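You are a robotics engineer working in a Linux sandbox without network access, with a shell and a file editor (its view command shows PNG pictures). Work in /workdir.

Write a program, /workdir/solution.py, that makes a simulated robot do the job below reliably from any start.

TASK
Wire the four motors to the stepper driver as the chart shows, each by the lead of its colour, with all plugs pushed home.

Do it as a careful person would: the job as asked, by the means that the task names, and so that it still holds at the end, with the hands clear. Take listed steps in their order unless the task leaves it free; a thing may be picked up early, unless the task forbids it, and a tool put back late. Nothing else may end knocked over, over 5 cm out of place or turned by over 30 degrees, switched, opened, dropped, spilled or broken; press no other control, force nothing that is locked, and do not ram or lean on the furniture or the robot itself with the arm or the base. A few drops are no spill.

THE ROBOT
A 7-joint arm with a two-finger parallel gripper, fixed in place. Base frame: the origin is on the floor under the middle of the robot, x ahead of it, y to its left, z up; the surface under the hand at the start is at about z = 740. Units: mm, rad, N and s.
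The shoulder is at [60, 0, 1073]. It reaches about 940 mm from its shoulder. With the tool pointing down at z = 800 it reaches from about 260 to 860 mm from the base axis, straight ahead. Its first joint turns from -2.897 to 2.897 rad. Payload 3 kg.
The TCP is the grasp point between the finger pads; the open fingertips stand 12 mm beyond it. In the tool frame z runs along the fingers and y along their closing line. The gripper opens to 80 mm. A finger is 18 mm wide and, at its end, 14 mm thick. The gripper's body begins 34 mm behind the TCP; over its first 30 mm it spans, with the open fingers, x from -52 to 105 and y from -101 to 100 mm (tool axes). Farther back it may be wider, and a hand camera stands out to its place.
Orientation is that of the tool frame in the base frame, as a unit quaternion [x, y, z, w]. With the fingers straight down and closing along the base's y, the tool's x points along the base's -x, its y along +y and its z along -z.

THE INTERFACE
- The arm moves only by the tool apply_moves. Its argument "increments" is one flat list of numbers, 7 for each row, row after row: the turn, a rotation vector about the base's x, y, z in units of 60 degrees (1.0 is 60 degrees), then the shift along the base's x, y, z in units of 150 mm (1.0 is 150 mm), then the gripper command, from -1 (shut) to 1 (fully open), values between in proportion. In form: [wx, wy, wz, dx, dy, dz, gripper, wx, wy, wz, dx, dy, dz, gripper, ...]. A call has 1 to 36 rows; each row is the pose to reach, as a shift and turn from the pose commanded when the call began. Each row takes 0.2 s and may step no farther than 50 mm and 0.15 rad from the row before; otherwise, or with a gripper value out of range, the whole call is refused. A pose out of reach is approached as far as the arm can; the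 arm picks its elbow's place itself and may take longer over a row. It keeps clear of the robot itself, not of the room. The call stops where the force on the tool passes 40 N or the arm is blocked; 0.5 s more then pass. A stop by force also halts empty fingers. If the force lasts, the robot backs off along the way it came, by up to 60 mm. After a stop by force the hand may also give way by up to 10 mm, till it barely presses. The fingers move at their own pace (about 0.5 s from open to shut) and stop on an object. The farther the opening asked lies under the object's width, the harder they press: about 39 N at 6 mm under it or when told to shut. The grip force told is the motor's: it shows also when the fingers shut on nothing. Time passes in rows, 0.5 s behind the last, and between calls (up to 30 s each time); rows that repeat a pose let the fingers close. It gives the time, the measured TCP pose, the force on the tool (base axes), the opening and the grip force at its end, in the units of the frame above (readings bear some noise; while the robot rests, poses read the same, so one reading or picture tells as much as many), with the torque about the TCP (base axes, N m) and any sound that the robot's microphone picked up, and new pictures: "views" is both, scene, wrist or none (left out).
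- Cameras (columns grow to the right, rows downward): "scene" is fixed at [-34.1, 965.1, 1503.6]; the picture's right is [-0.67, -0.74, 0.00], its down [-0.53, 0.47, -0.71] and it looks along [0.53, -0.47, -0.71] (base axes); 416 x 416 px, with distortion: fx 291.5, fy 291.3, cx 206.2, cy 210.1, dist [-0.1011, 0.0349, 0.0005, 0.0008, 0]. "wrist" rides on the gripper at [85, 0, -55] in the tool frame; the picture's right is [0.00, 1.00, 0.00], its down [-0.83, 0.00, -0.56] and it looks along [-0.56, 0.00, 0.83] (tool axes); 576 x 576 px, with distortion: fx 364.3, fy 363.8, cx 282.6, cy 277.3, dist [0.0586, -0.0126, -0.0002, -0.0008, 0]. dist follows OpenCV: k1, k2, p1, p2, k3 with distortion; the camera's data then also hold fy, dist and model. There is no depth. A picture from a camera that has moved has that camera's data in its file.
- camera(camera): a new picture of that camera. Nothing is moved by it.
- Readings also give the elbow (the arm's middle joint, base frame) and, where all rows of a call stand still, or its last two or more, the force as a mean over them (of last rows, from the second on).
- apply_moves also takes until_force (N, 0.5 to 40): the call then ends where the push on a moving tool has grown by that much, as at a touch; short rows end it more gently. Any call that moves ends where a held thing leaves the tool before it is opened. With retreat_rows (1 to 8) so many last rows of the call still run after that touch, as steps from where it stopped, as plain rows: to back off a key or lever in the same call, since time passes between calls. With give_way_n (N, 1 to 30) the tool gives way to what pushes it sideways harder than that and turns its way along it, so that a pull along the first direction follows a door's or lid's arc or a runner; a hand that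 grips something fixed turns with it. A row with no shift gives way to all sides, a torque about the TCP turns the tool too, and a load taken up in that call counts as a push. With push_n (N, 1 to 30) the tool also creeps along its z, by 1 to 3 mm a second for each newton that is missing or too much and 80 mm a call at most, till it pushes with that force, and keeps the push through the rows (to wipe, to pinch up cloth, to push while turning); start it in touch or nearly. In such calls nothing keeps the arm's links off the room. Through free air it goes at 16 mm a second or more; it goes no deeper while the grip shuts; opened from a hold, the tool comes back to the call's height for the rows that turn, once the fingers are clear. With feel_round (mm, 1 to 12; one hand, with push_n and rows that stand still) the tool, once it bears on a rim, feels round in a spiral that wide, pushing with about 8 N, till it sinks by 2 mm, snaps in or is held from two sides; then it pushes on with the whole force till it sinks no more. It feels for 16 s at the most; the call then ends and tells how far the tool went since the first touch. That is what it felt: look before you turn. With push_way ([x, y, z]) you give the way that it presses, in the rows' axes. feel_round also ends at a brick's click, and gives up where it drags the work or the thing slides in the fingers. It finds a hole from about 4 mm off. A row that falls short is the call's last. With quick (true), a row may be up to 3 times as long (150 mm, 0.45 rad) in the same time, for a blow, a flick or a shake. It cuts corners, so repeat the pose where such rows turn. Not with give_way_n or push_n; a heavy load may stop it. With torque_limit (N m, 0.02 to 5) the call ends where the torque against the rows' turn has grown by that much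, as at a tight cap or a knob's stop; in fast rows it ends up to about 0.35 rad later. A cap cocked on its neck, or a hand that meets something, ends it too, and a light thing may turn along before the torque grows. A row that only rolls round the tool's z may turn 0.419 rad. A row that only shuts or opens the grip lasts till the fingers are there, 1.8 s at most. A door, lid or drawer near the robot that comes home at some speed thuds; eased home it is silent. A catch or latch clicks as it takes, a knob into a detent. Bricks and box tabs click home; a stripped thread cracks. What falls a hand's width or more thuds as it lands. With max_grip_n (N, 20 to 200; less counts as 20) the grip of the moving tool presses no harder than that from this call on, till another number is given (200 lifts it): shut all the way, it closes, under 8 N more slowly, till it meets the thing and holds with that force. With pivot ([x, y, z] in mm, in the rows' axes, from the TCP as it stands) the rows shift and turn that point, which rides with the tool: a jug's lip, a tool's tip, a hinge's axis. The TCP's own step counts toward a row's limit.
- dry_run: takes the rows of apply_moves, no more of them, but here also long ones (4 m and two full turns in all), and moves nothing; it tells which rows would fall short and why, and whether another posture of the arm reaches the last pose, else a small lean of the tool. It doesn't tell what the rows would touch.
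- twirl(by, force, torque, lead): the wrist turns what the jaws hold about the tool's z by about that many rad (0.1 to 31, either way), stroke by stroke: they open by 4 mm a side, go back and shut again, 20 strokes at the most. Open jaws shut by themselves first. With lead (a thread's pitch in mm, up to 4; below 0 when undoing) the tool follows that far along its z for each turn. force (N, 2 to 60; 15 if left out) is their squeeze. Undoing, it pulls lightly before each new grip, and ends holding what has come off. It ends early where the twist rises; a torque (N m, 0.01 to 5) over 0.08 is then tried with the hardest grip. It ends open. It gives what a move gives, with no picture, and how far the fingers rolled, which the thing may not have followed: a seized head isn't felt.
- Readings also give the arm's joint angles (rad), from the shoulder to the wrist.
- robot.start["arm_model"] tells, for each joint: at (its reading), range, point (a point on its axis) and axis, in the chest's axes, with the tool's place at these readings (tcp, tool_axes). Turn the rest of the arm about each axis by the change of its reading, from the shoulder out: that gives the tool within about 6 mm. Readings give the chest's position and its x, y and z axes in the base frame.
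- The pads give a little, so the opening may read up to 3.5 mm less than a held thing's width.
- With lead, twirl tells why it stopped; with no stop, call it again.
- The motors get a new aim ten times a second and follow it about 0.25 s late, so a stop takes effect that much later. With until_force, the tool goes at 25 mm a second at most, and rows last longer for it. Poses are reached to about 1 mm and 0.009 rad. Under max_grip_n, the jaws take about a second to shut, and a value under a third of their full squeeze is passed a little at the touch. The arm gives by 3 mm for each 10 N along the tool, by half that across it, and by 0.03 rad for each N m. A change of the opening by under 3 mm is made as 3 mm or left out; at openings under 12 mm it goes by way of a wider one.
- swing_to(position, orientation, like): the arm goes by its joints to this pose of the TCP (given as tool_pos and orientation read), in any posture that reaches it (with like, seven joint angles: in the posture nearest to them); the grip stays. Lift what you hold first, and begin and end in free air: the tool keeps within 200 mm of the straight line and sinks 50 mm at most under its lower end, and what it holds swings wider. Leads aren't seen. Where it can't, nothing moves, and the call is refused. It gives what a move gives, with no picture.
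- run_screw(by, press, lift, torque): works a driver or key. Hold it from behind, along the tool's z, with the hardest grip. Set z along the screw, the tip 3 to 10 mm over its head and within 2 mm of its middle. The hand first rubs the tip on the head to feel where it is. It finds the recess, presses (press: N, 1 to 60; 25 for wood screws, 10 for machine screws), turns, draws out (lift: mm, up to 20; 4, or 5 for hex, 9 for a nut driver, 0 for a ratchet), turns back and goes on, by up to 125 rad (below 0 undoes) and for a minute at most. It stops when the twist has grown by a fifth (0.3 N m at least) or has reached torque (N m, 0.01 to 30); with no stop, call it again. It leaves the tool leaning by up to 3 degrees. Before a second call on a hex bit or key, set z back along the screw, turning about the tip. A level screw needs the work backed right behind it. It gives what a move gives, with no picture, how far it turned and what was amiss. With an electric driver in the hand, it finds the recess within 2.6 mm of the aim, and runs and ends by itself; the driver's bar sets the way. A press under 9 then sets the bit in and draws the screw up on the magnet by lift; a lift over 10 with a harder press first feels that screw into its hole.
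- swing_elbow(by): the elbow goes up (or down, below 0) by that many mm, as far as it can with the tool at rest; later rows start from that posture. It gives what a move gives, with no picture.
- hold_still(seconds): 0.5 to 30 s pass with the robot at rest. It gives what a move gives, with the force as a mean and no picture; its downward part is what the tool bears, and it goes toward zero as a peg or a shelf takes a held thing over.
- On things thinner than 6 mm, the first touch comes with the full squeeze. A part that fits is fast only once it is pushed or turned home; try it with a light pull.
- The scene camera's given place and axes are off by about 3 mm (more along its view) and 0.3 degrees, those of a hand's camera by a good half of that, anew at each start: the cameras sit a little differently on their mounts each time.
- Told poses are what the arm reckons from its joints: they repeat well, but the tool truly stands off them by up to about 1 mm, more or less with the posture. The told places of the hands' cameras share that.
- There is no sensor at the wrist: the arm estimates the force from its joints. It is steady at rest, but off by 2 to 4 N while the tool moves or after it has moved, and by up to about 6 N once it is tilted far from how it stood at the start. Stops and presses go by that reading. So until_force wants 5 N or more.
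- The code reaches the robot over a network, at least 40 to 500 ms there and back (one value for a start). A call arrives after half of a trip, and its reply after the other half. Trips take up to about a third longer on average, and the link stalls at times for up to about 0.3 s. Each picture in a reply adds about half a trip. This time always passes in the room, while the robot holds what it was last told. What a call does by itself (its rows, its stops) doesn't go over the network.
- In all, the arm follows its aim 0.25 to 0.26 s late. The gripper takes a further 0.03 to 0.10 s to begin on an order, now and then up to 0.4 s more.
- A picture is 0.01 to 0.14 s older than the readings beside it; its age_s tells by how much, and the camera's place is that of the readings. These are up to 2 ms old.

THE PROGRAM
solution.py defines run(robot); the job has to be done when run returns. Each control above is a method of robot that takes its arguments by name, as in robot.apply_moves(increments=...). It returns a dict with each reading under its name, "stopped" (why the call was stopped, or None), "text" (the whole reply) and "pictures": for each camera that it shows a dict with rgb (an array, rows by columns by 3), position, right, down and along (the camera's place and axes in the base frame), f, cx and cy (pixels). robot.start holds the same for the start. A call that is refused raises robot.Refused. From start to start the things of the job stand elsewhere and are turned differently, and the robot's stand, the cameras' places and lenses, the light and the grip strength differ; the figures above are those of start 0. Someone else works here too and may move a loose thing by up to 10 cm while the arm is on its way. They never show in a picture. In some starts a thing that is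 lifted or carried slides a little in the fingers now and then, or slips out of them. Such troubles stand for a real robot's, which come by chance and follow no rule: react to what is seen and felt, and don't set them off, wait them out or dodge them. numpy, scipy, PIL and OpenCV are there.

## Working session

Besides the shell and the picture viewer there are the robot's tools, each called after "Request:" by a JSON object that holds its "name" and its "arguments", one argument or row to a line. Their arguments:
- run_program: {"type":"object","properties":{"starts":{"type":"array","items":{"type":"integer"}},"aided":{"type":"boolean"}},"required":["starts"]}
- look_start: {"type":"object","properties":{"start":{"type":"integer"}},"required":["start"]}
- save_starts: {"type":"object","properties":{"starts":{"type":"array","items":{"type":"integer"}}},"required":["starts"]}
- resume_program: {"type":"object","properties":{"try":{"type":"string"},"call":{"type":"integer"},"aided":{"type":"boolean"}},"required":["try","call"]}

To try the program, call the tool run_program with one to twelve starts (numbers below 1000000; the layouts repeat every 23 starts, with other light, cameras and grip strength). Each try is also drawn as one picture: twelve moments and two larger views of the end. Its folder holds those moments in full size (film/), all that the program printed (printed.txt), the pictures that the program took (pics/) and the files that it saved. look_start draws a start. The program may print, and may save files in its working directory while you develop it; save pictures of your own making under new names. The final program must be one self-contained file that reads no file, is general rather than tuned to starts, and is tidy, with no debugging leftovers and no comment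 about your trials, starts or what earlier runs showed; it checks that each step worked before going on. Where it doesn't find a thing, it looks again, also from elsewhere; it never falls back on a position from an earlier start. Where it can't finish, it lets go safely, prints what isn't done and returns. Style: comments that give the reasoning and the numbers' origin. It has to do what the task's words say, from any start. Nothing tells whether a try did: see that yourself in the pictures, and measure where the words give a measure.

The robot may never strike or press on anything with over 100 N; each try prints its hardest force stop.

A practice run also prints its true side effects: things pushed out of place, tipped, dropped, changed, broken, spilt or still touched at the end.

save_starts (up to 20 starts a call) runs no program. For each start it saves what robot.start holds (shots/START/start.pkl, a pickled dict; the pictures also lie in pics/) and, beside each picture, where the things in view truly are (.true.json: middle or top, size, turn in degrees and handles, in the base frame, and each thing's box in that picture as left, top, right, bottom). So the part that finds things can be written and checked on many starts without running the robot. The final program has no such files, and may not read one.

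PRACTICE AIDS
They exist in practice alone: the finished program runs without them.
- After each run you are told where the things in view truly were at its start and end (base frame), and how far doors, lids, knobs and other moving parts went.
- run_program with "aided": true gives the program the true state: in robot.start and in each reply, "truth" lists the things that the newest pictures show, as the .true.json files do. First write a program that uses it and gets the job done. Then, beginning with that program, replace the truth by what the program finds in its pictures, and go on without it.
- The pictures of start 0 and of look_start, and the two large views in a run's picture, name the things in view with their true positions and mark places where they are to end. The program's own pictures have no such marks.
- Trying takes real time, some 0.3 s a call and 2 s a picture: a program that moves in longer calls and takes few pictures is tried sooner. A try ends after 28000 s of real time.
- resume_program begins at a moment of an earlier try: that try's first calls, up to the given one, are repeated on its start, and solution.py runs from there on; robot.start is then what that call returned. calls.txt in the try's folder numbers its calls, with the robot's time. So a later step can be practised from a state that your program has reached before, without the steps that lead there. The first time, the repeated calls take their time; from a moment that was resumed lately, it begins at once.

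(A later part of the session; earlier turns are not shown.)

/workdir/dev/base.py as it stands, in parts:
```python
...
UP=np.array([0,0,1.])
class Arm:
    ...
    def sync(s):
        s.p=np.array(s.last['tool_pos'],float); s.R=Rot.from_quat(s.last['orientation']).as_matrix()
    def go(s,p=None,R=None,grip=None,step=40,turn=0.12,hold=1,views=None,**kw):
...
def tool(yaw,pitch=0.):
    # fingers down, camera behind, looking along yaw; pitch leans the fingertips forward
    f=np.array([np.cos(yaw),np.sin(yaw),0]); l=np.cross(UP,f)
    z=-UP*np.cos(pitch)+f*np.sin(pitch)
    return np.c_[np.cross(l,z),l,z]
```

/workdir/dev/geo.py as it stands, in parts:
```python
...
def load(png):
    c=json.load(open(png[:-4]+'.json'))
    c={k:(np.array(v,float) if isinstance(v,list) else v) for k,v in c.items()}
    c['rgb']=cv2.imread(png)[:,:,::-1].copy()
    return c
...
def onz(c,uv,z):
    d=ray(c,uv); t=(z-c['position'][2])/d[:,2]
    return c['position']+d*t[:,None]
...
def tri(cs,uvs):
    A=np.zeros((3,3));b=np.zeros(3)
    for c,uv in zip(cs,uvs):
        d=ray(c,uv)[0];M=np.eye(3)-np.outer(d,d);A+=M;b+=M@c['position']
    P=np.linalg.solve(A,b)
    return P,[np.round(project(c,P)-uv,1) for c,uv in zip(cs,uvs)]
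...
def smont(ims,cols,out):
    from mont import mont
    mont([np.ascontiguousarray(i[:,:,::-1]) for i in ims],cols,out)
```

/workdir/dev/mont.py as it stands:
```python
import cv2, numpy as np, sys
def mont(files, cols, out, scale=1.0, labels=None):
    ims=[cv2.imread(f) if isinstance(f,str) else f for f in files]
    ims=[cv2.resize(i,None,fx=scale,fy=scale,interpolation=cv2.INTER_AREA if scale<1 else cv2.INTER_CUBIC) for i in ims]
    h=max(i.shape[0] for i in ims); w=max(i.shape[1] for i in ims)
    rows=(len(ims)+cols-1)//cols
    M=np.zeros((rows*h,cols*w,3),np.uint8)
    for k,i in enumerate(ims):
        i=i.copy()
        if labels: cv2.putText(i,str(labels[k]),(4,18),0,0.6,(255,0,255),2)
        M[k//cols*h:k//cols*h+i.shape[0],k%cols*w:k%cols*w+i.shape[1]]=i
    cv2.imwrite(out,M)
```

View /workdir/dev/a.png

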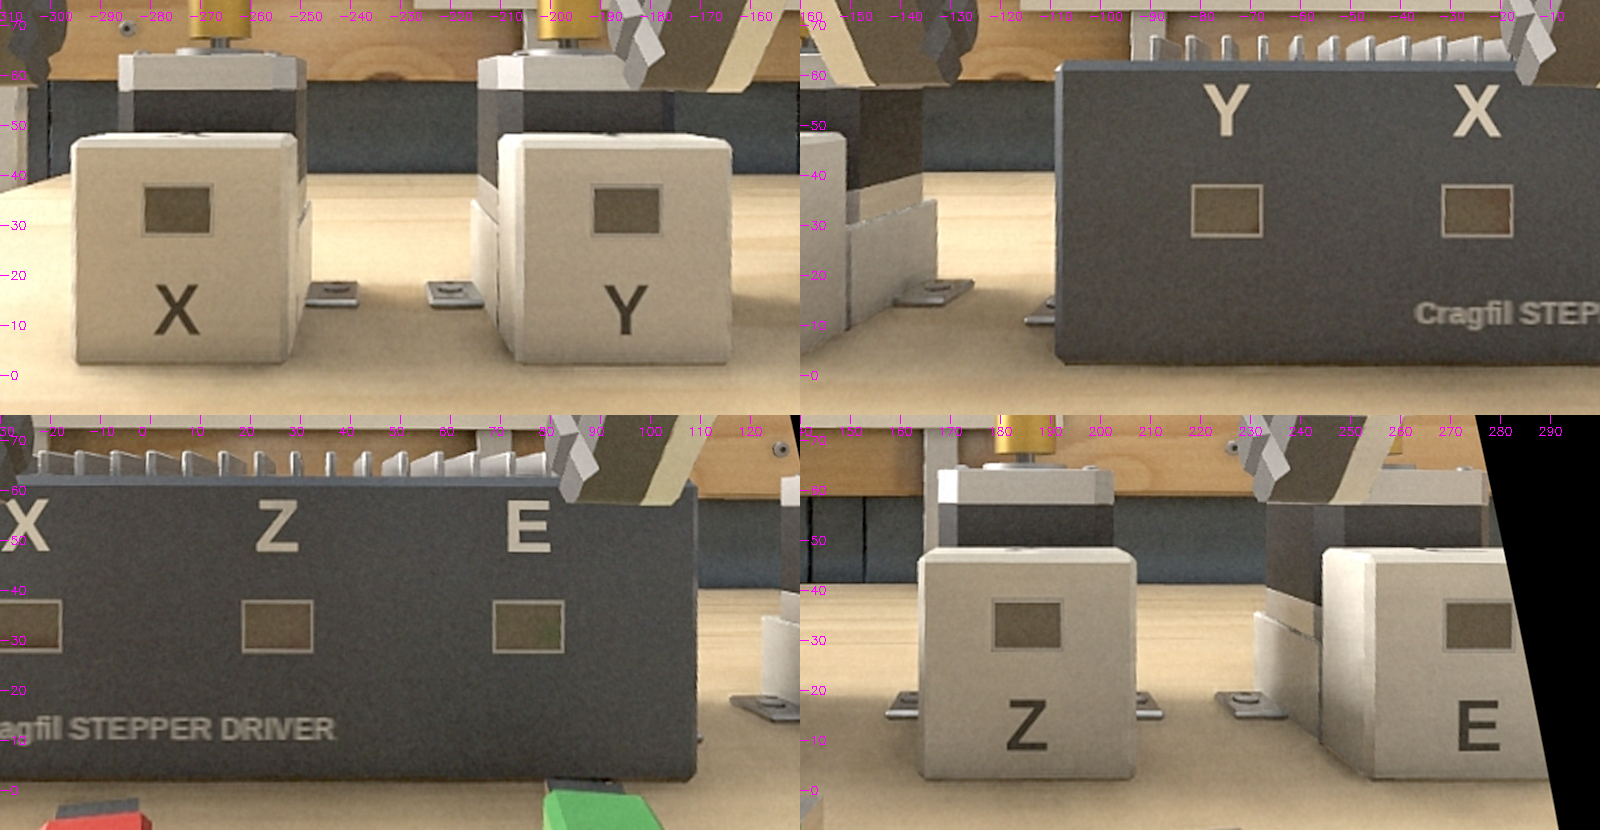

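View /workdir/dev/b.png

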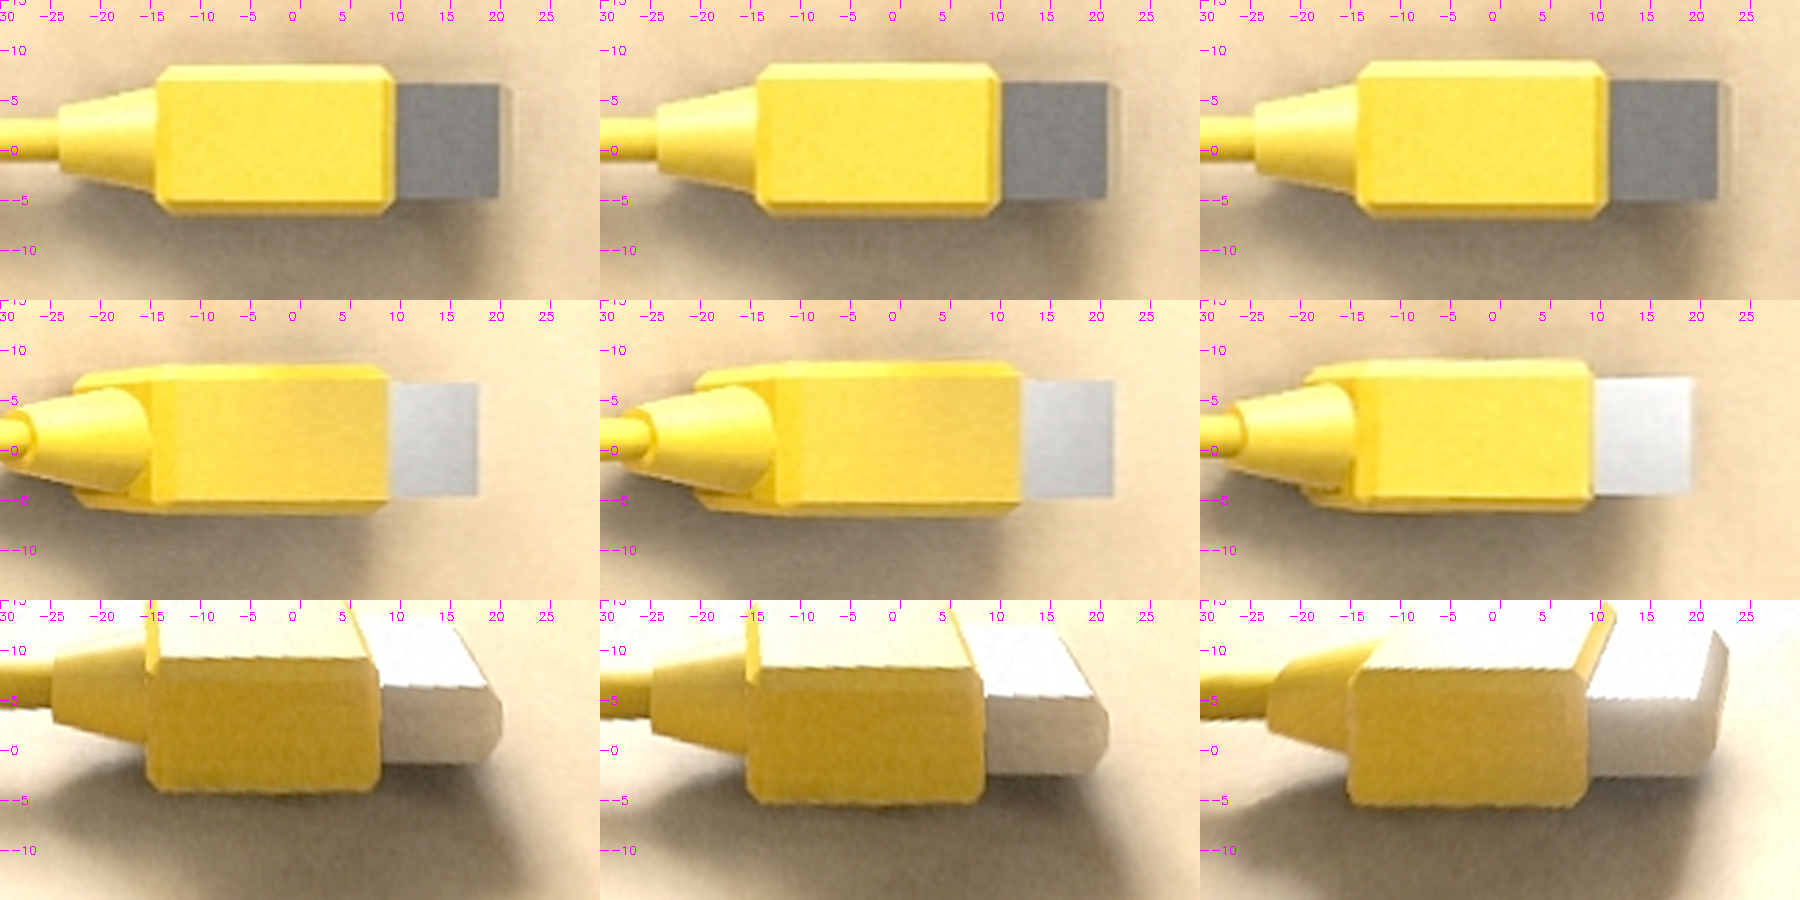

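```bash
cd /workdir; cat dev/base.py > solution.py; cat >> solution.py <<'E'
def brief(tag,r):
    extra=[l for l in r['text'].split('\n') if not l.startswith(('t:','tool_pos','orientation','force','mean force','moment','grip_','joint','elbow','chest'))]
    print(tag,'t',r['t'],r['tool_pos'],'F',r['force'],'M',r['moment'],'w',r['grip_width'],r['grip_force'],r['stopped'],extra)
def run(robot):
    a=Arm(robot)
    yaw=np.radians(45.2); v=np.array([np.cos(yaw),np.sin(yaw),0]); u=np.array([v[1],-v[0],0])
    o=np.array([533,563.6,771.7])+u*1.0
    TH=np.radians(12)
    def plugs():
        r=robot.camera(camera='scene'); T=r['truth']; T=T['things'] if isinstance(T,dict) else T
        out=[]
        for t in T:
            if t['name']=='motor lead': cs=np.array(t['corners'])
            elif t['name']=='lead plug':
                c=np.array(t['centre']); y=np.radians(t['yaw']+90)
                out.append((c,y,t))
        print([ (round((c-o)@u),round((c-o)@v),c[2],t['yaw'],t['tilt'],t['foot_top_z']) for c,y,t in out])
        return out
    G=lambda w:-1+w/40
    for k,su in [(1,-25),(0,-275),(7,275),(6,75)]:
        c,y,t=plugs()[k]
        f=np.array([np.cos(y),np.sin(y),0])
        if t['tilt']<80 or (c-o)@v>-30: print('skip'); continue
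        g=c+f*(9.7-14.5)+UP*8.5
        a.go(np.r_[a.p[:2],870]); a.go(np.r_[g[:2],870],tool(y,TH),grip=G(30))
        brief('above',a.go(g+UP*40,views='wrist',hold=2))
        brief('down',a.go(g,step=15,until_force=10,views='wrist',hold=2))
        brief('shut',a.go(grip=-1,hold=3,views='wrist'))
        brief('lift',a.go(g+UP*60,step=20,views='both'))
        home=o+u*su-v*14.5+UP*8.5
        brief('carry',a.go(home-v*60+UP*35,tool(yaw,TH),step=20,views='both'))
        brief('pre',a.go(home-v*50,step=15,views='wrist',hold=2))
        brief('near',a.go(home-v*18,step=15,views='wrist',hold=2))
        for d in (-12,-9,-6,-3,0,3,6):
            r=a.go(home+v*d,step=2,hold=2,until_force=30)
            brief(f'in {d} {np.round([(np.array(r["tool_pos"])-home)@x for x in (u,v,UP)],1)} {np.round([np.array(r["force"])@x for x in (u,v,UP)],1)}',r)
            if r['stopped'] or np.array(r['force'])@v<-25: break
        robot.camera(camera='wrist')
        a.sync()
        brief('open',a.go(grip=G(28),hold=3,views='wrist'))
        brief('up',a.go(a.p+UP*50-v*10,step=20,views='both'))
    plugs()
    print(robot.camera(camera='scene')['truth'])
E
```

```text
(no output)
```

Request:
{"name": "run_program", "arguments": {
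  "starts": [0],
  "aided": true
}}

```text
start 0: the program crashed; ended at 60 s after 41 calls; force stops 0; side effects: none; picture: runs/005_start0/film.png
truly, at the start (base frame, mm): motor lead middle [409.0, 433.0, 744.0]; lead plug middle [438.0, 559.0, 747.0], turned -30.0 degrees; lead plug middle [499.0, 521.0, 747.0], turned -31.0 degrees; motor lead middle [478.0, 378.0, 744.0]; lead plug middle [553.0, 478.0, 747.0], turned -56.0 degrees; lead plug middle [600.0, 423.0, 747.0], turned -51.0 degrees; motor lead middle [603.0, 245.0, 743.0]; lead plug middle [640.0, 367.0, 747.0], turned -33.0 degrees; lead plug middle [700.0, 328.0, 747.0], turned -33.0 degrees; motor lead middle [167.0, 625.0, 743.0]; lead plug middle [277.0, 691.0, 747.0], turned -75.0 degrees; lead plug middle [295.0, 621.0, 747.0], turned -75.0 degrees
truly, at the end (base frame, mm): motor lead middle [350.0, 581.0, 757.0]; lead plug middle [331.0, 748.0, 772.0], turned -43.0 degrees; motor lead middle [603.0, 245.0, 743.0]; lead plug middle [640.0, 367.0, 747.0], turned -33.0 degrees; lead plug middle [700.0, 328.0, 747.0], turned -33.0 degrees; motor lead middle [167.0, 625.0, 743.0]; lead plug middle [277.0, 691.0, 747.0], turned -75.0 degrees; lead plug middle [295.0, 621.0, 747.0], turned -75.0 degrees; gearbox leaflet middle [517.0, 797.0, 508.0], turned -45.0 degrees
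p.float64(747.0), -75.0, 90, [740.0, 754.0])]
above t 34.2 [444.0, 578.6, 795.0] F [0.3, -0.2, 1.3] M [-0.12, -0.07, 0.1] w 31.1 0.0 None []
down t 36.8 [444.3, 578.6, 755.6] F [-0.1, -0.2, 0.7] M [-0.12, 0.0, 0.05] w 31.1 0.0 None []
shut t 38.5 [444.3, 578.6, 755.5] F [-0.2, -0.3, 0.7] M [-0.12, -0.01, 0.04] w 14.3 38.9 None []
lift t 39.9 [444.2, 578.4, 815.9] F [0.1, 0.7, -1.0] M [-0.18, 0.01, -0.06] w 14.3 39.4 None []
carry t 43.0 [289.5, 707.9, 815.4] F [1.4, -0.5, -1.0] M [-0.04, 0.02, 0.08] w 14.3 39.4 None []
pre t 44.7 [297.0, 715.0, 780.2] F [0.7, -0.7, -0.1] M [0.05, 0.01, 0.07] w 14.3 39.1 None []
near t 46.3 [319.5, 737.1, 780.6] F [-0.5, -1.6, -0.3] M [0.19, -0.08, -0.01] w 14.3 39.2 None []
in -12 [ 0.1 -6.4 -0.4] [ 0.2 -1.9 -0.1] t 47.9 [323.9, 741.8, 779.8] F [-1.2, -1.5, -0.1] M [0.08, -0.03, 0.09] w 14.3 38.3 None []
in -9 [ 0.5 -4.3 -0.5] [ 1.9 -4.7 -1.2] t 49.3 [325.7, 743.0, 779.7] F [-2.0, -4.7, -1.2] M [0.0, 0.03, 0.12] w 14.3 39.6 None []
in -6 [ 0.5 -2.4 -1. ] [ 3.6 -8.4 -0.4] t 50.7 [327.0, 744.3, 779.2] F [-3.4, -8.5, -0.4] M [0.01, 0.02, 0.04] w 14.3 38.3 None []
in -3 [ 0.2  0.7 -0.5] [ 3.3 -9.6  0.1] t 52.1 [329.0, 746.7, 779.7] F [-4.4, -9.1, 0.1] M [-0.07, -0.06, -0.04] w 14.3 39.3 None []
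in 0 [ 0.4  1.7 -0.8] [  3.2 -14.6   1.3] t 53.5 [329.8, 747.3, 779.4] F [-8.0, -12.6, 1.3] M [-0.05, -0.01, -0.03] w 14.3 39.3 None []
in 3 [ 0.5  3.8 -0.7] [  4.  -17.6   1.4] t 54.8 [331.4, 748.7, 779.5] F [-9.5, -15.3, 1.4] M [-0.18, 0.06, 0.0] w 14.3 38.9 None []
in 6 [ 0.5  3.8 -0.6] [  7.4 -29.7   4.4] t 56.2 [331.4, 748.7, 779.6] F [-15.7, -26.3, 4.4] M [-0.15, 0.09, -0.02] w 14.3 38.8 None []
open t 58.8 [331.4, 748.7, 779.6] F [-1.7, -1.2, -0.9] M [-0.04, -0.09, 0.07] w 28.3 0.2 None []
up t 60.2 [329.2, 747.6, 830.6] F [0.9, 0.5, 0.1] M [-0.11, 0.02, 0.04] w 28.3 0.1 None []
[(-274, -11, np.float64(772.0), -43.0, 90, [765.0, 779.0]), (213, -64, np.float64(747.0), -33.0, 90, [740.0, 754.0]), (284, -50, np.float64(747.0), -33.0, 90, [740.0, 754.0]), (-272, -90, np.float64(747.0), -75.0, 90, [740.0, 754.0]), (-210, -127, np.float64(747.0), -75.0, 90, [740.0, 754.0])]
Traceback (most recent call last):
  File "solution.py", line 51, in run
    c,y,t=plugs()[k]
          ~~~~~~~^^^
IndexError: list index out of range
```

```bash
cd /workdir; sed 's/np.float64//g' runs/005_start0/printed.txt | head -22; python3 -c "
import sys,glob; sys.path.insert(0,'dev')
from mont import *
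f=sorted(glob.glob('runs/005_start0/pics/*wrist.png')); print(len(f))
f=f[1:11]+f[-3:-1]
mont(f,4,'dev/a.png',0.75,[x[-13:-10] for x in f])
"
```

```text
[(-65, -70, (747.0), -30.0, 90, [740.0, 754.0]), (5, -54, (747.0), -31.0, 90, [740.0, 754.0]), (74, -47, (747.0), -56.0, 90, [740.0, 754.0]), (146, -53, (747.0), -51.0, 90, [740.0, 754.0]), (213, -64, (747.0), -33.0, 90, [740.0, 754.0]), (284, -50, (747.0), -33.0, 90, [740.0, 754.0]), (-272, -90, (747.0), -75.0, 90, [740.0, 754.0]), (-210, -127, (747.0), -75.0, 90, [740.0, 754.0])]
above t 6.1 [496.5, 516.5, 795.1] F [-0.1, -0.3, -0.5] M [-0.01, -0.13, -0.04] w 30.1 0.0 None []
down t 8.7 [496.8, 516.7, 755.1] F [0.1, -0.6, 0.0] M [0.03, 0.08, -0.1] w 30.1 0.0 None []
shut t 10.4 [496.8, 516.7, 755.1] F [0.3, -0.6, 0.0] M [0.03, 0.09, -0.09] w 14.3 38.8 None []
lift t 11.8 [496.9, 517.0, 815.4] F [1.0, -0.4, -2.7] M [0.1, 0.05, -0.04] w 14.3 38.8 None []
carry t 13.3 [463.7, 527.5, 815.5] F [0.3, -0.3, 0.2] M [0.1, -0.02, 0.03] w 14.3 38.6 None []
pre t 15.0 [470.4, 535.1, 780.1] F [0.2, -1.0, -0.8] M [0.01, -0.04, 0.12] w 14.3 38.5 None []
near t 16.6 [492.7, 557.5, 780.0] F [0.2, -1.8, -0.9] M [0.04, 0.05, 0.02] w 14.3 38.2 None []
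in -12 [ -0.1 -12.4  -0.4] [ 0.4 -1.7 -0.6] t 18.2 [496.9, 561.5, 779.8] F [-0.9, -1.5, -0.6] M [0.07, -0.12, 0.0] w 14.3 38.6 None []
in -9 [  0.3 -10.   -0.3] [ 1.5 -4.5  1.1] t 19.6 [498.9, 562.9, 779.9] F [-2.1, -4.2, 1.1] M [0.06, -0.04, -0.04] w 14.3 39.1 None []
in -6 [ 0.1 -7.4 -0.6] [ 0.8 -4.5  1.7] t 21.0 [500.6, 564.9, 779.6] F [-2.6, -3.7, 1.7] M [0.04, -0.11, -0.09] w 14.3 39.3 None []
in -3 [ 0.3 -5.2 -0.2] [ 1.7 -9.2  3. ] t 22.4 [502.3, 566.3, 780.0] F [-5.3, -7.7, 3.0] M [0.06, -0.08, -0.12] w 14.3 39.2 None []
in 0 [ 0.3 -4.2 -0.1] [  2.6 -14.7   4.6] t 23.8 [503.0, 567.0, 780.1] F [-8.5, -12.3, 4.6] M [0.08, -0.04, -0.1] w 14.3 38.6 None []
in 3 [ 0.1  0.1 -0.3] [  2.1 -10.    2.6] t 25.1 [505.9, 570.2, 779.9] F [-5.6, -8.6, 2.6] M [-0.02, -0.12, -0.04] w 14.3 38.9 None ['heard: snap']
in 6 [ 0.1  0.2 -0.3] [  2.5 -19.3   5. ] t 26.5 [506.0, 570.3, 779.9] F [-11.8, -15.5, 5.0] M [-0.04, -0.13, -0.06] w 14.3 39.7 None []
open t 28.8 [506.0, 570.2, 779.9] F [-0.5, -1.6, 0.8] M [-0.02, -0.12, -0.01] w 28.3 0.1 None []
up t 30.2 [503.0, 567.1, 830.2] F [-0.2, -1.1, 0.6] M [-0.02, -0.2, 0.05] w 28.3 0.0 None []
[(-74, -52, (747.0), -46.0, 90, [740.0, 754.0]), (-25, -10, (772.0), -45.0, 90, [765.0, 779.0]), (74, -23, (747.0), -69.0, 90, [740.0, 754.0]), (-272, -90, (747.0), -75.0, 90, [740.0, 754.0]), (-210, -127, (747.0), -75.0, 90, [740.0, 754.0])]
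above t 34.2 [444.0, 578.6, 795.0] F [0.3, -0.2, 1.3] M [-0.12, -0.07, 0.1] w 31.1 0.0 None []
down t 36.8 [444.3, 578.6, 755.6] F [-0.1, -0.2, 0.7] M [-0.12, 0.0, 0.05] w 31.1 0.0 None []
shut t 38.5 [444.3, 578.6, 755.5] F [-0.2, -0.3, 0.7] M [-0.12, -0.01, 0.04] w 14.3 38.9 None []
lift t 39.9 [444.2, 578.4, 815.9] F [0.1, 0.7, -1.0] M [-0.18, 0.01, -0.06] w 14.3 39.4 None []
21
```

View /workdir/dev/a.png

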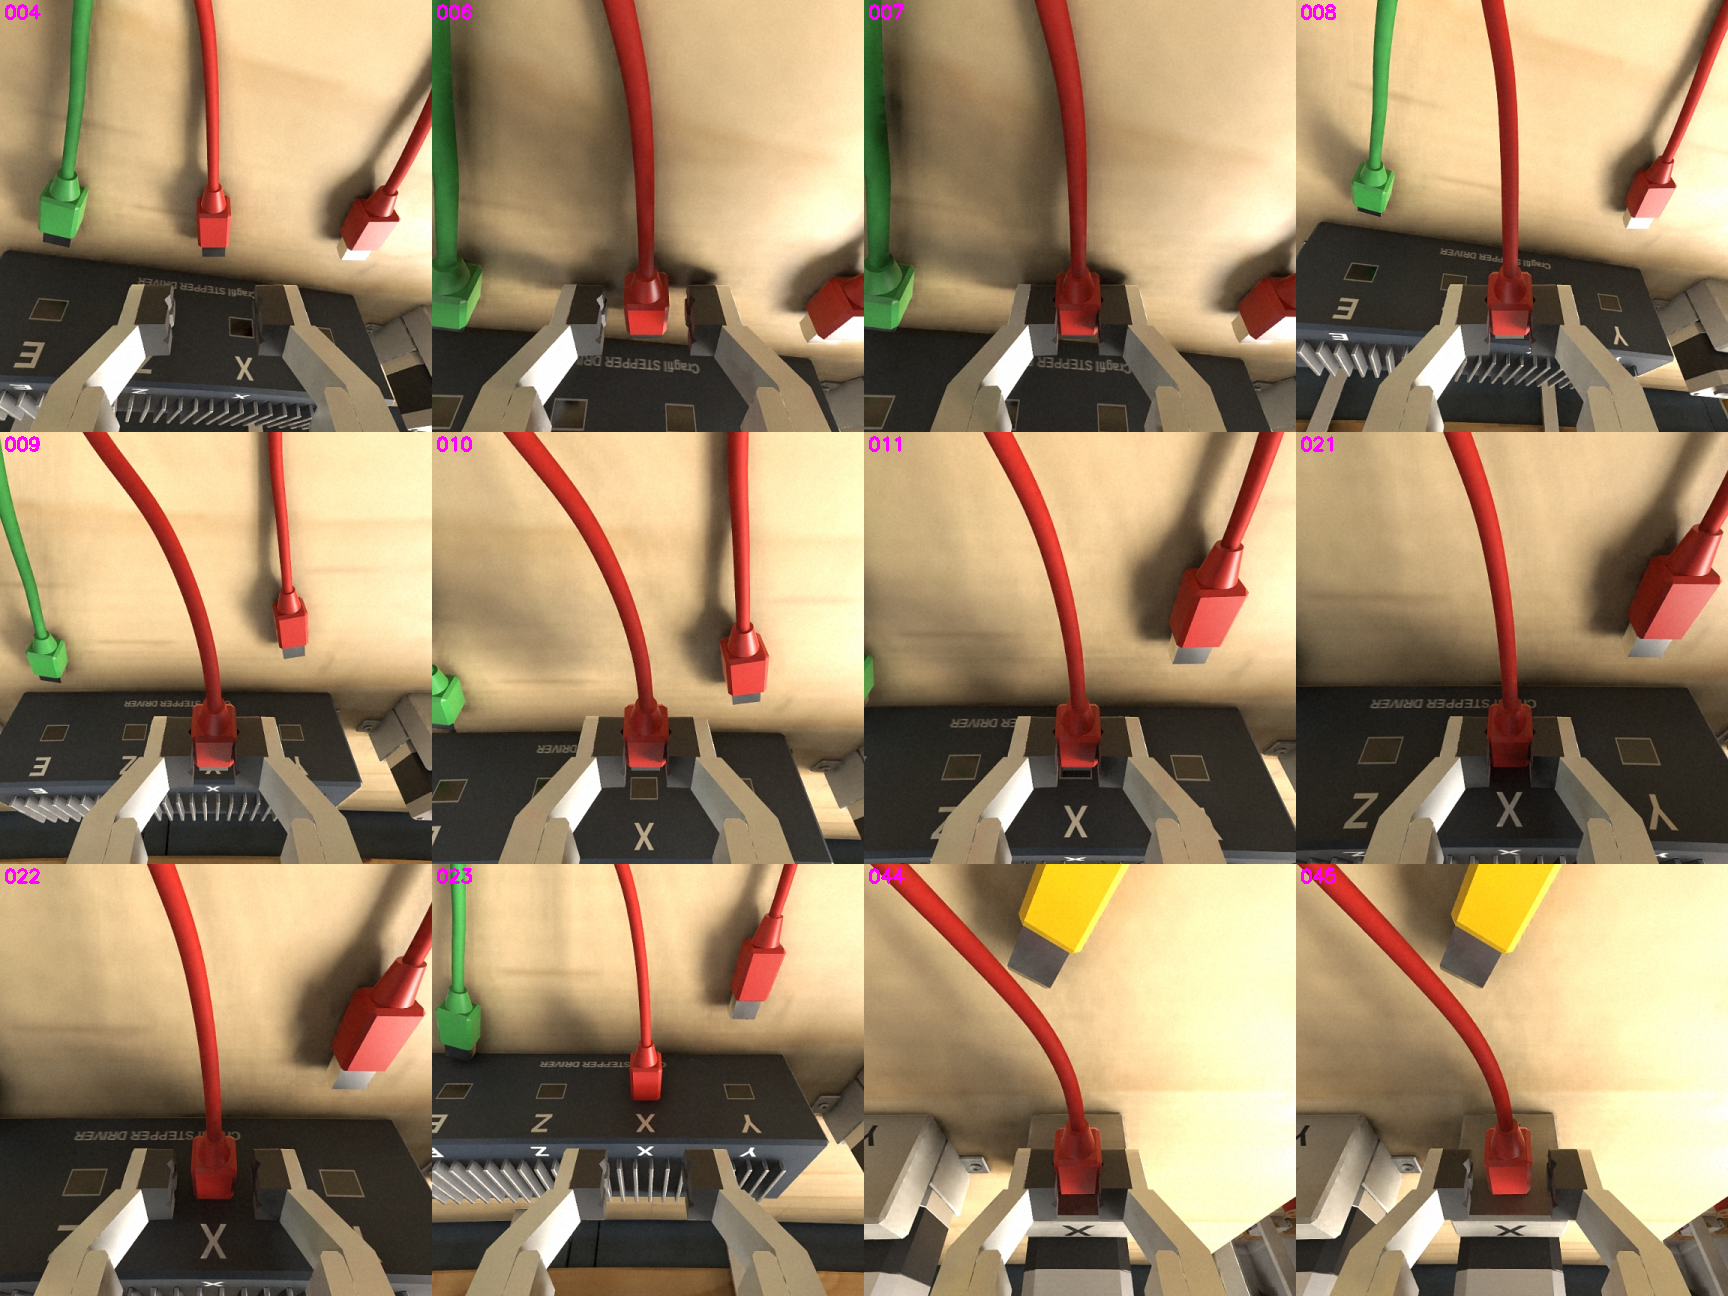

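View /workdir/runs/005_start0/film.png

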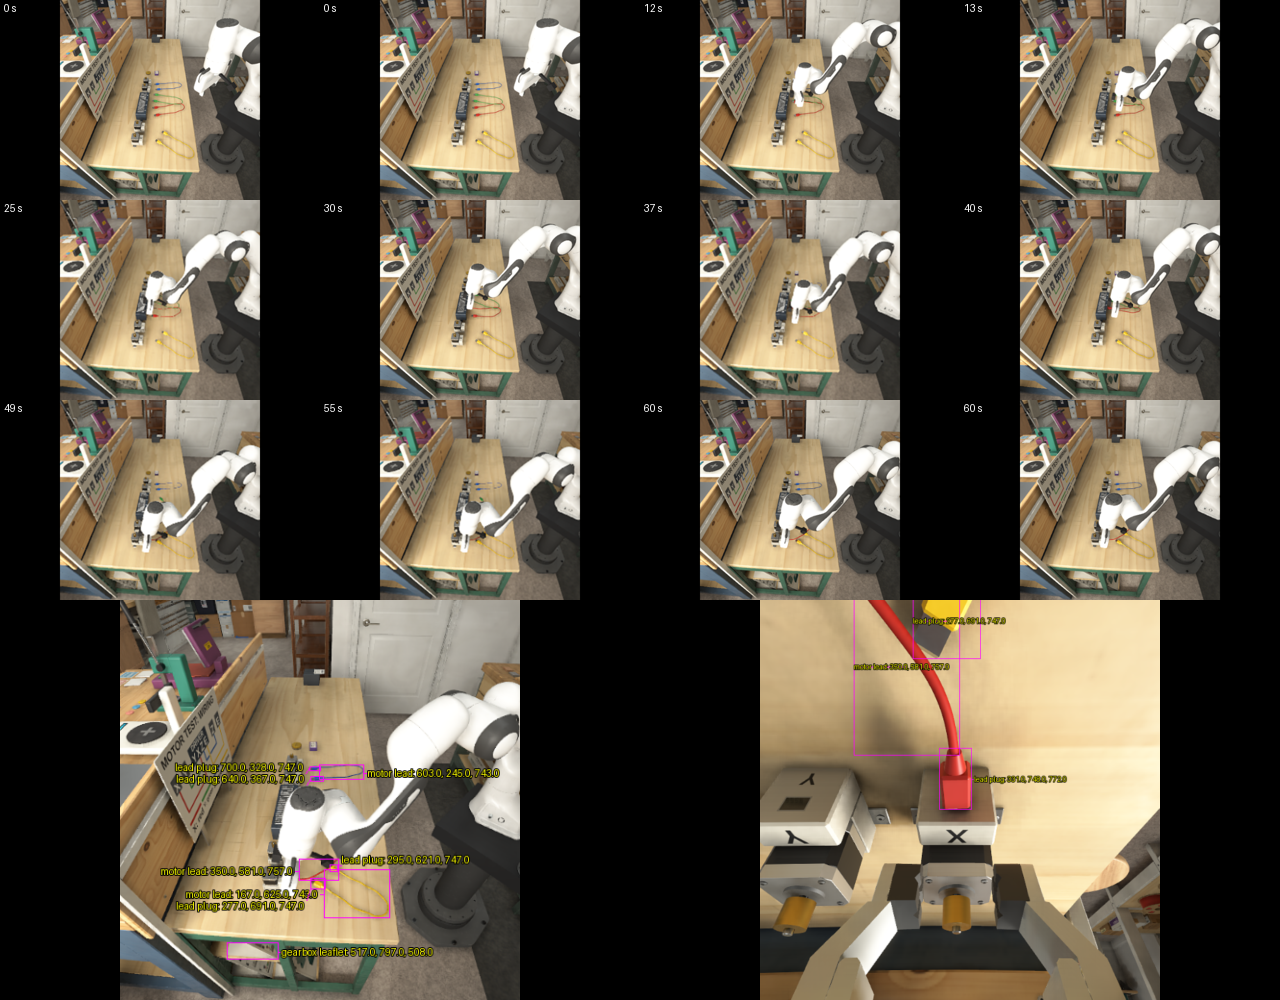

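```bash
cd /workdir; python3 -c "
import sys; sys.path.insert(0,'dev')
from geo import *
L=lambda n: load(f'runs/004_start0/pics/{n:03d}_wrist.png')
o=np.array([533,563.6,741]); y=np.radians(45.2); v=np.array([np.cos(y),np.sin(y),0]); u=np.array([v[1],-v[0],0]); Z=np.array([0,0,1.])
def T(name,ns,uv):
    P,e=tri([L(n) for n in ns],uv); print(name,np.round([(P-o)@x for x in (u,v,Z)],1),np.abs(e).max())
T('pulley X top',[2,3,5],[[326.5,388],[342,430],[346.5,440]])
T('pulley Y top',[2,3,1,5],[[206,386],[172,429],[473,340],[164,442]])
T('pulley Z top',[1,11,13],[[34,326],[266,445],[268,402]])
T('drv back corner',[1,10],[[140,331],[137,419]])
T('green bar lo-left',[1,7,9],[[257,552],[209,481],[337,482]])
T('red bar lo-right',[1,7,9],[[441,556],[391,479],[517,480]]) 
T('red wire corner',[7,9],[[219,527],[348,527]])
print(np.round(onz(L(1),[[140,331],[376,336],[128,271],[387,281]],803)-o)@np.c_[u,v,Z])
print(np.round(onz(L(1),[[163,417],[358,421]],741)-o)@np.c_[u,v,Z])
c=load('shots/0/pics/000_wrist.png')
print(np.round(onz(c,[[157,465],[190,480]],755)-o)@np.c_[u,v,Z], 'edge',np.round(onz(c,[[100,340],[300,130],[400,10],[480,3],[575,100]],741)-o)@np.c_[u,v,Z])
"
```

```text
pulley X top [-274.7   44.6   84.7] 1.6
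pulley Y top [-184.6   46.    84.2] 2.2
pulley Z top [184.7  43.7  84.3] 2.8
drv back corner [105.4  59.6  70.4] 0.3
green bar lo-left [-14.5 259.5 155.9] 18.3
red bar lo-right [-195.7  264.   154.1] 17.2
red wire corner [-27.3 184.  165.5] 0.3
[[ 109.13073416   67.50172489   62.        ]
 [-110.78553981   66.14804735   62.        ]
 [ 106.77494172    0.33439472   62.        ]
 [-108.88390783    3.20852244   62.        ]]
[[ 136.76578976  286.60969759    0.        ]
 [-136.88533565  286.85781301    0.        ]]
[[436.14153499 -41.82775942  14.        ]
 [437.13248774  39.48655674  14.        ]] edge [[ 228.08427686 -292.12593628    0.        ]
 [-197.61609467 -297.71106652    0.        ]
 [-329.17171038 -307.15140417    0.        ]
 [-380.62481729 -259.59535524    0.        ]
 [-408.42513661 -120.90453996    0.        ]]
```

```bash
cd /workdir; mkdir -p src; cat > src/a_head.py <<'E'
import cv2
import numpy as np
from scipy.optimize import least_squares
from scipy.spatial.transform import Rotation

UP = np.array([0.0, 0.0, 1.0])
BENCH_Z = 740.0                      # from the robot's description

# The rig (two motors, the driver, two motors, screwed down in one row) in its own frame:
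# u to the right along the row, v from the common front plane to the back, h above the bench.
# Sizes are measured on the parts; where the rig stands is always taken from pictures.
SOCKET_U = np.array([-275.0, -185.0, -75.0, -25.0, 25.0, 75.0, 185.0, 275.0])
SOCKET_NAMES = ["motor X", "motor Y", "driver Y", "driver X", "driver Z", "driver E", "motor Z", "motor E"]
SOCKET_H = 32.0
MOTOR_U = SOCKET_U[[0, 1, 6, 7]]
COLOURS = ["red", "green", "blue", "yellow"]


def unit(a):
    return a / np.linalg.norm(a, axis=-1, keepdims=True)


def turn(rotvec):
    return Rotation.from_rotvec(rotvec).as_matrix()


def heading(yaw):
    return np.array([np.cos(yaw), np.sin(yaw), 0.0])


def wrap(angle):
    return (angle + np.pi) % (2 * np.pi) - np.pi


def grid(*axes):
    return np.stack(np.meshgrid(*axes, indexing="ij"), -1).reshape(-1, len(axes)).astype(float)


def sample(image, pixels):
    """Bilinear look-up of an image at pixel places of any shape."""
    flat = np.asarray(pixels, np.float32).reshape(-1, 2)
    count = len(flat)
    flat = np.pad(flat, ((0, -count % 1024), (0, 0))).reshape(-1, 1024, 2)
    out = cv2.remap(image, flat, None, cv2.INTER_LINEAR, borderMode=cv2.BORDER_REPLICATE)
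    return out.reshape((-1,) + image.shape[2:])[:count].reshape(pixels.shape[:-1] + image.shape[2:])


class Rig:
    """The rig's frame: origin on the bench below the middle of the driver's front."""

    def __init__(self, origin, yaw):
        self.origin, self.yaw = np.array(origin, float), yaw
        self.v = heading(yaw)
        self.u = np.cross(self.v, UP)
        self.axes = np.stack([self.u, self.v, UP], 1)

    def world(self, uvh):
        return self.origin + np.asarray(uvh, float) @ self.axes.T

    def local(self, point):
        return (point - self.origin) @ self.axes

E
cat > src/b_view.py <<'E'

class View:
    """One picture with its camera's geometry."""

    def __init__(self, picture, mount=None):
        self.rgb = np.asarray(picture["rgb"], np.float32)
        self.size = self.rgb.shape[1::-1]
        self.told_position = np.array(picture["position"], float)
        a, _, b = np.linalg.svd(np.array([picture["right"], picture["down"], picture["along"]], float))
        self.told_axes = a @ b
        self.focal = np.array([picture["f"], picture.get("fy", picture["f"])])
        self.centre = np.array([picture["cx"], picture["cy"]])
        self.dist = np.array(picture.get("dist", np.zeros(5)), float)
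        self.remount(np.zeros(6) if mount is None else mount)

    def remount(self, mount):
        """Correct the told camera by a shift (mm) and a turn (rad), both in its own axes."""
        self.position = self.told_position + mount[:3] @ self.told_axes
        self.axes = turn(mount[3:]) @ self.told_axes

    def project(self, points):
        q = (points - self.position) @ self.axes.T
        depth = np.maximum(q[..., 2], 1e-3)
        x, y = q[..., 0] / depth, q[..., 1] / depth
        k1, k2, p1, p2, k3 = self.dist
        r2 = np.minimum(x * x + y * y, 2.0)      # the lens model only holds within the picture
        gain = 1 + r2 * (k1 + r2 * (k2 + r2 * k3))
        bent = np.stack([x * gain + 2 * p1 * x * y + p2 * (r2 + 2 * x * x),
                         y * gain + p1 * (r2 + 2 * y * y) + 2 * p2 * x * y], -1)
        return np.clip(bent * self.focal + self.centre, -1e4, 1e4)

    def inside(self, pixels, margin=2):
        return np.all((pixels > margin) & (pixels < np.array(self.size) - 1 - margin), -1)

E
cat > src/d_rig.py <<'E'

def rig_pattern():
    """Probe points (u, v, h) of the rig's look from afar, each with weights for warmth and brightness.

    The driver (220 x 68 x 62) is dark and cold, the motors are grey, the wood around is bright and warm.
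    Both sets of weights sum to zero, so plain surfaces score nothing.
    """
    driver = grid(np.arange(-96, 97, 12), [14, 34, 54], [32])
    motors = grid(MOTOR_U, [20, 45], [32])
    motors = np.concatenate([motors + [d, 0, 0] for d in (-10, 10)])
    wood = np.concatenate([grid(np.arange(-300, 301, 30), [-60, -35, 135, 160], [0]),
                           grid([-350, 350], [0, 30, 60], [0])])
    return [(driver, -0.6, -1.0), (motors, -0.4, 0.0), (wood, 1.0, 1.0)]


def find_rig(views):
    """Coarse place of the rig: try every place within reach and every heading away from the robot."""
    step, half = 5.0, 1400.0
    xs = np.arange(-half, half, step)
    floor = grid(xs, xs, [BENCH_Z]).reshape(len(xs), len(xs), 3)
    maps = {}
    for h in (0, 32):
        total, weight = np.zeros(floor.shape[:2] + (2,), np.float32), np.zeros(floor.shape[:2], np.float32)
        for view in views:
            log = np.log(cv2.GaussianBlur(view.rgb, (0, 0), 1.0) + 12)
            cues = np.stack([np.clip(log[..., 0] - log[..., 2], -0.1, 0.5) * 3, log[..., 1]], -1)
            pixels = view.project(floor + h * UP)
            seen = view.inside(pixels)
            total += sample(cues, pixels) * seen[..., None]
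            weight += seen
        maps[h] = total / np.maximum(weight, 1)[..., None], weight > 0
    reach = np.linalg.norm(floor[..., :2], axis=-1)
    best = (-np.inf, None)
    for yaw in np.radians(np.arange(-180, 180, 2.5)):
        rig = Rig([0, 0, 0], yaw)
        cells = np.argwhere((reach > 400) & (reach < 1000) & (floor @ rig.v > 0.8 * reach))
        cells = cells[(cells % 2 == 0).all(1)] if False else cells
        score = np.zeros(len(cells))
        for points, warm, bright in rig_pattern():
            cues, seen = maps[points[0, 2]]
            layer = np.where(seen, warm * cues[..., 0] + bright * cues[..., 1], np.nan).ravel()
            shifts = np.round(rig.world(points)[:, :2] / step).astype(int) @ [len(xs), 1]
            values = layer[(cells @ [len(xs), 1])[:, None] + shifts]
            known = np.isfinite(values)
            values = np.where(known, values, 0)
            count = np.maximum(known.sum(1), 1)
            mean = values.sum(1) / count
            spread = np.sqrt(np.maximum((values ** 2).sum(1) / count - mean ** 2, 0))
            score += np.where(known.mean(1) > 0.7, mean - 0.3 * spread, -np.inf)
        k = np.argmax(score)
        if score[k] > best[0]:
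            best = score[k], Rig(floor[tuple(cells[k])], yaw)
    return best

E
cat > dev/build.sh <<'E'
cat /workdir/src/*.py > /workdir/dev/sol.py
E
sh dev/build.sh; cat > dev/t_rig.py <<'E'
import sys,pickle,time; sys.path.insert(0,'dev')
from sol import *
import geo
ims=[];res={}
for i in range(23):
    d=pickle.load(open(f'shots/{i}/start.pkl','rb'))
    vs=View(d['pictures']['scene']); t=time.time()
    s,r=find_rig([vs]); print(i,round(s,2),r.origin,np.degrees(r.yaw).round(1),round(time.time()-t,1)); res[i]=(r.origin,r.yaw)
    P=r.world(grid(np.arange(-500,500,2.5),np.arange(300,-400,-2.5),[0])).reshape(400,280,3).transpose(1,0,2)
    im=sample(vs.rgb,vs.project(P)).astype(np.uint8).copy()
    for u in SOCKET_U: cv2.circle(im,(int((u+500)/2.5),120),2,(255,0,255),-1)
    cv2.putText(im,str(i),(4,18),0,0.6,(255,0,255),2); ims.append(im)
geo.smont(ims,4,'dev/a.png'); pickle.dump(res,open('dev/coarse.pkl','wb'))
E
python3 dev/t_rig.py
```

```text
0 1.32 [505. 585. 740.] 45.0 7.4
1 1.75 [560. 550. 740.] 45.0 7.5
2 1.83 [495. 480. 740.] 45.0 8.6
3 1.84 [600. 430. 740.] 45.0 9.1
4 1.72 [530. 410. 740.] 45.0 7.5
5 1.61 [560. 480. 740.] 45.0 7.2
6 1.76 [590. 500. 740.] 45.0 7.9
7 1.33 [540. 550. 740.] 47.5 8.4
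8 1.6 [515. 505. 740.] 45.0 7.9
9 1.67 [555. 485. 740.] 45.0 9.3
10 1.48 [410. 540. 740.] 45.0 7.6
11 1.96 [685. 685. 740.] 45.0 8.0
12 1.42 [490. 610. 740.] 45.0 7.5
13 1.65 [455. 565. 740.] 45.0 8.3
14 1.51 [500. 515. 740.] 45.0 8.7
15 1.64 [550. 465. 740.] 45.0 7.0
16 1.63 [560. 405. 740.] 45.0 6.8
17 1.43 [625. 465. 740.] 45.0 7.4
18 1.44 [520. 505. 740.] 42.5 9.0
19 1.72 [750. 660. 740.] 45.0 9.3
20 1.58 [540. 550. 740.] 45.0 9.6
21 1.5 [525. 545. 740.] 42.5 8.3
22 1.69 [595. 510. 740.] 45.0 8.2
```

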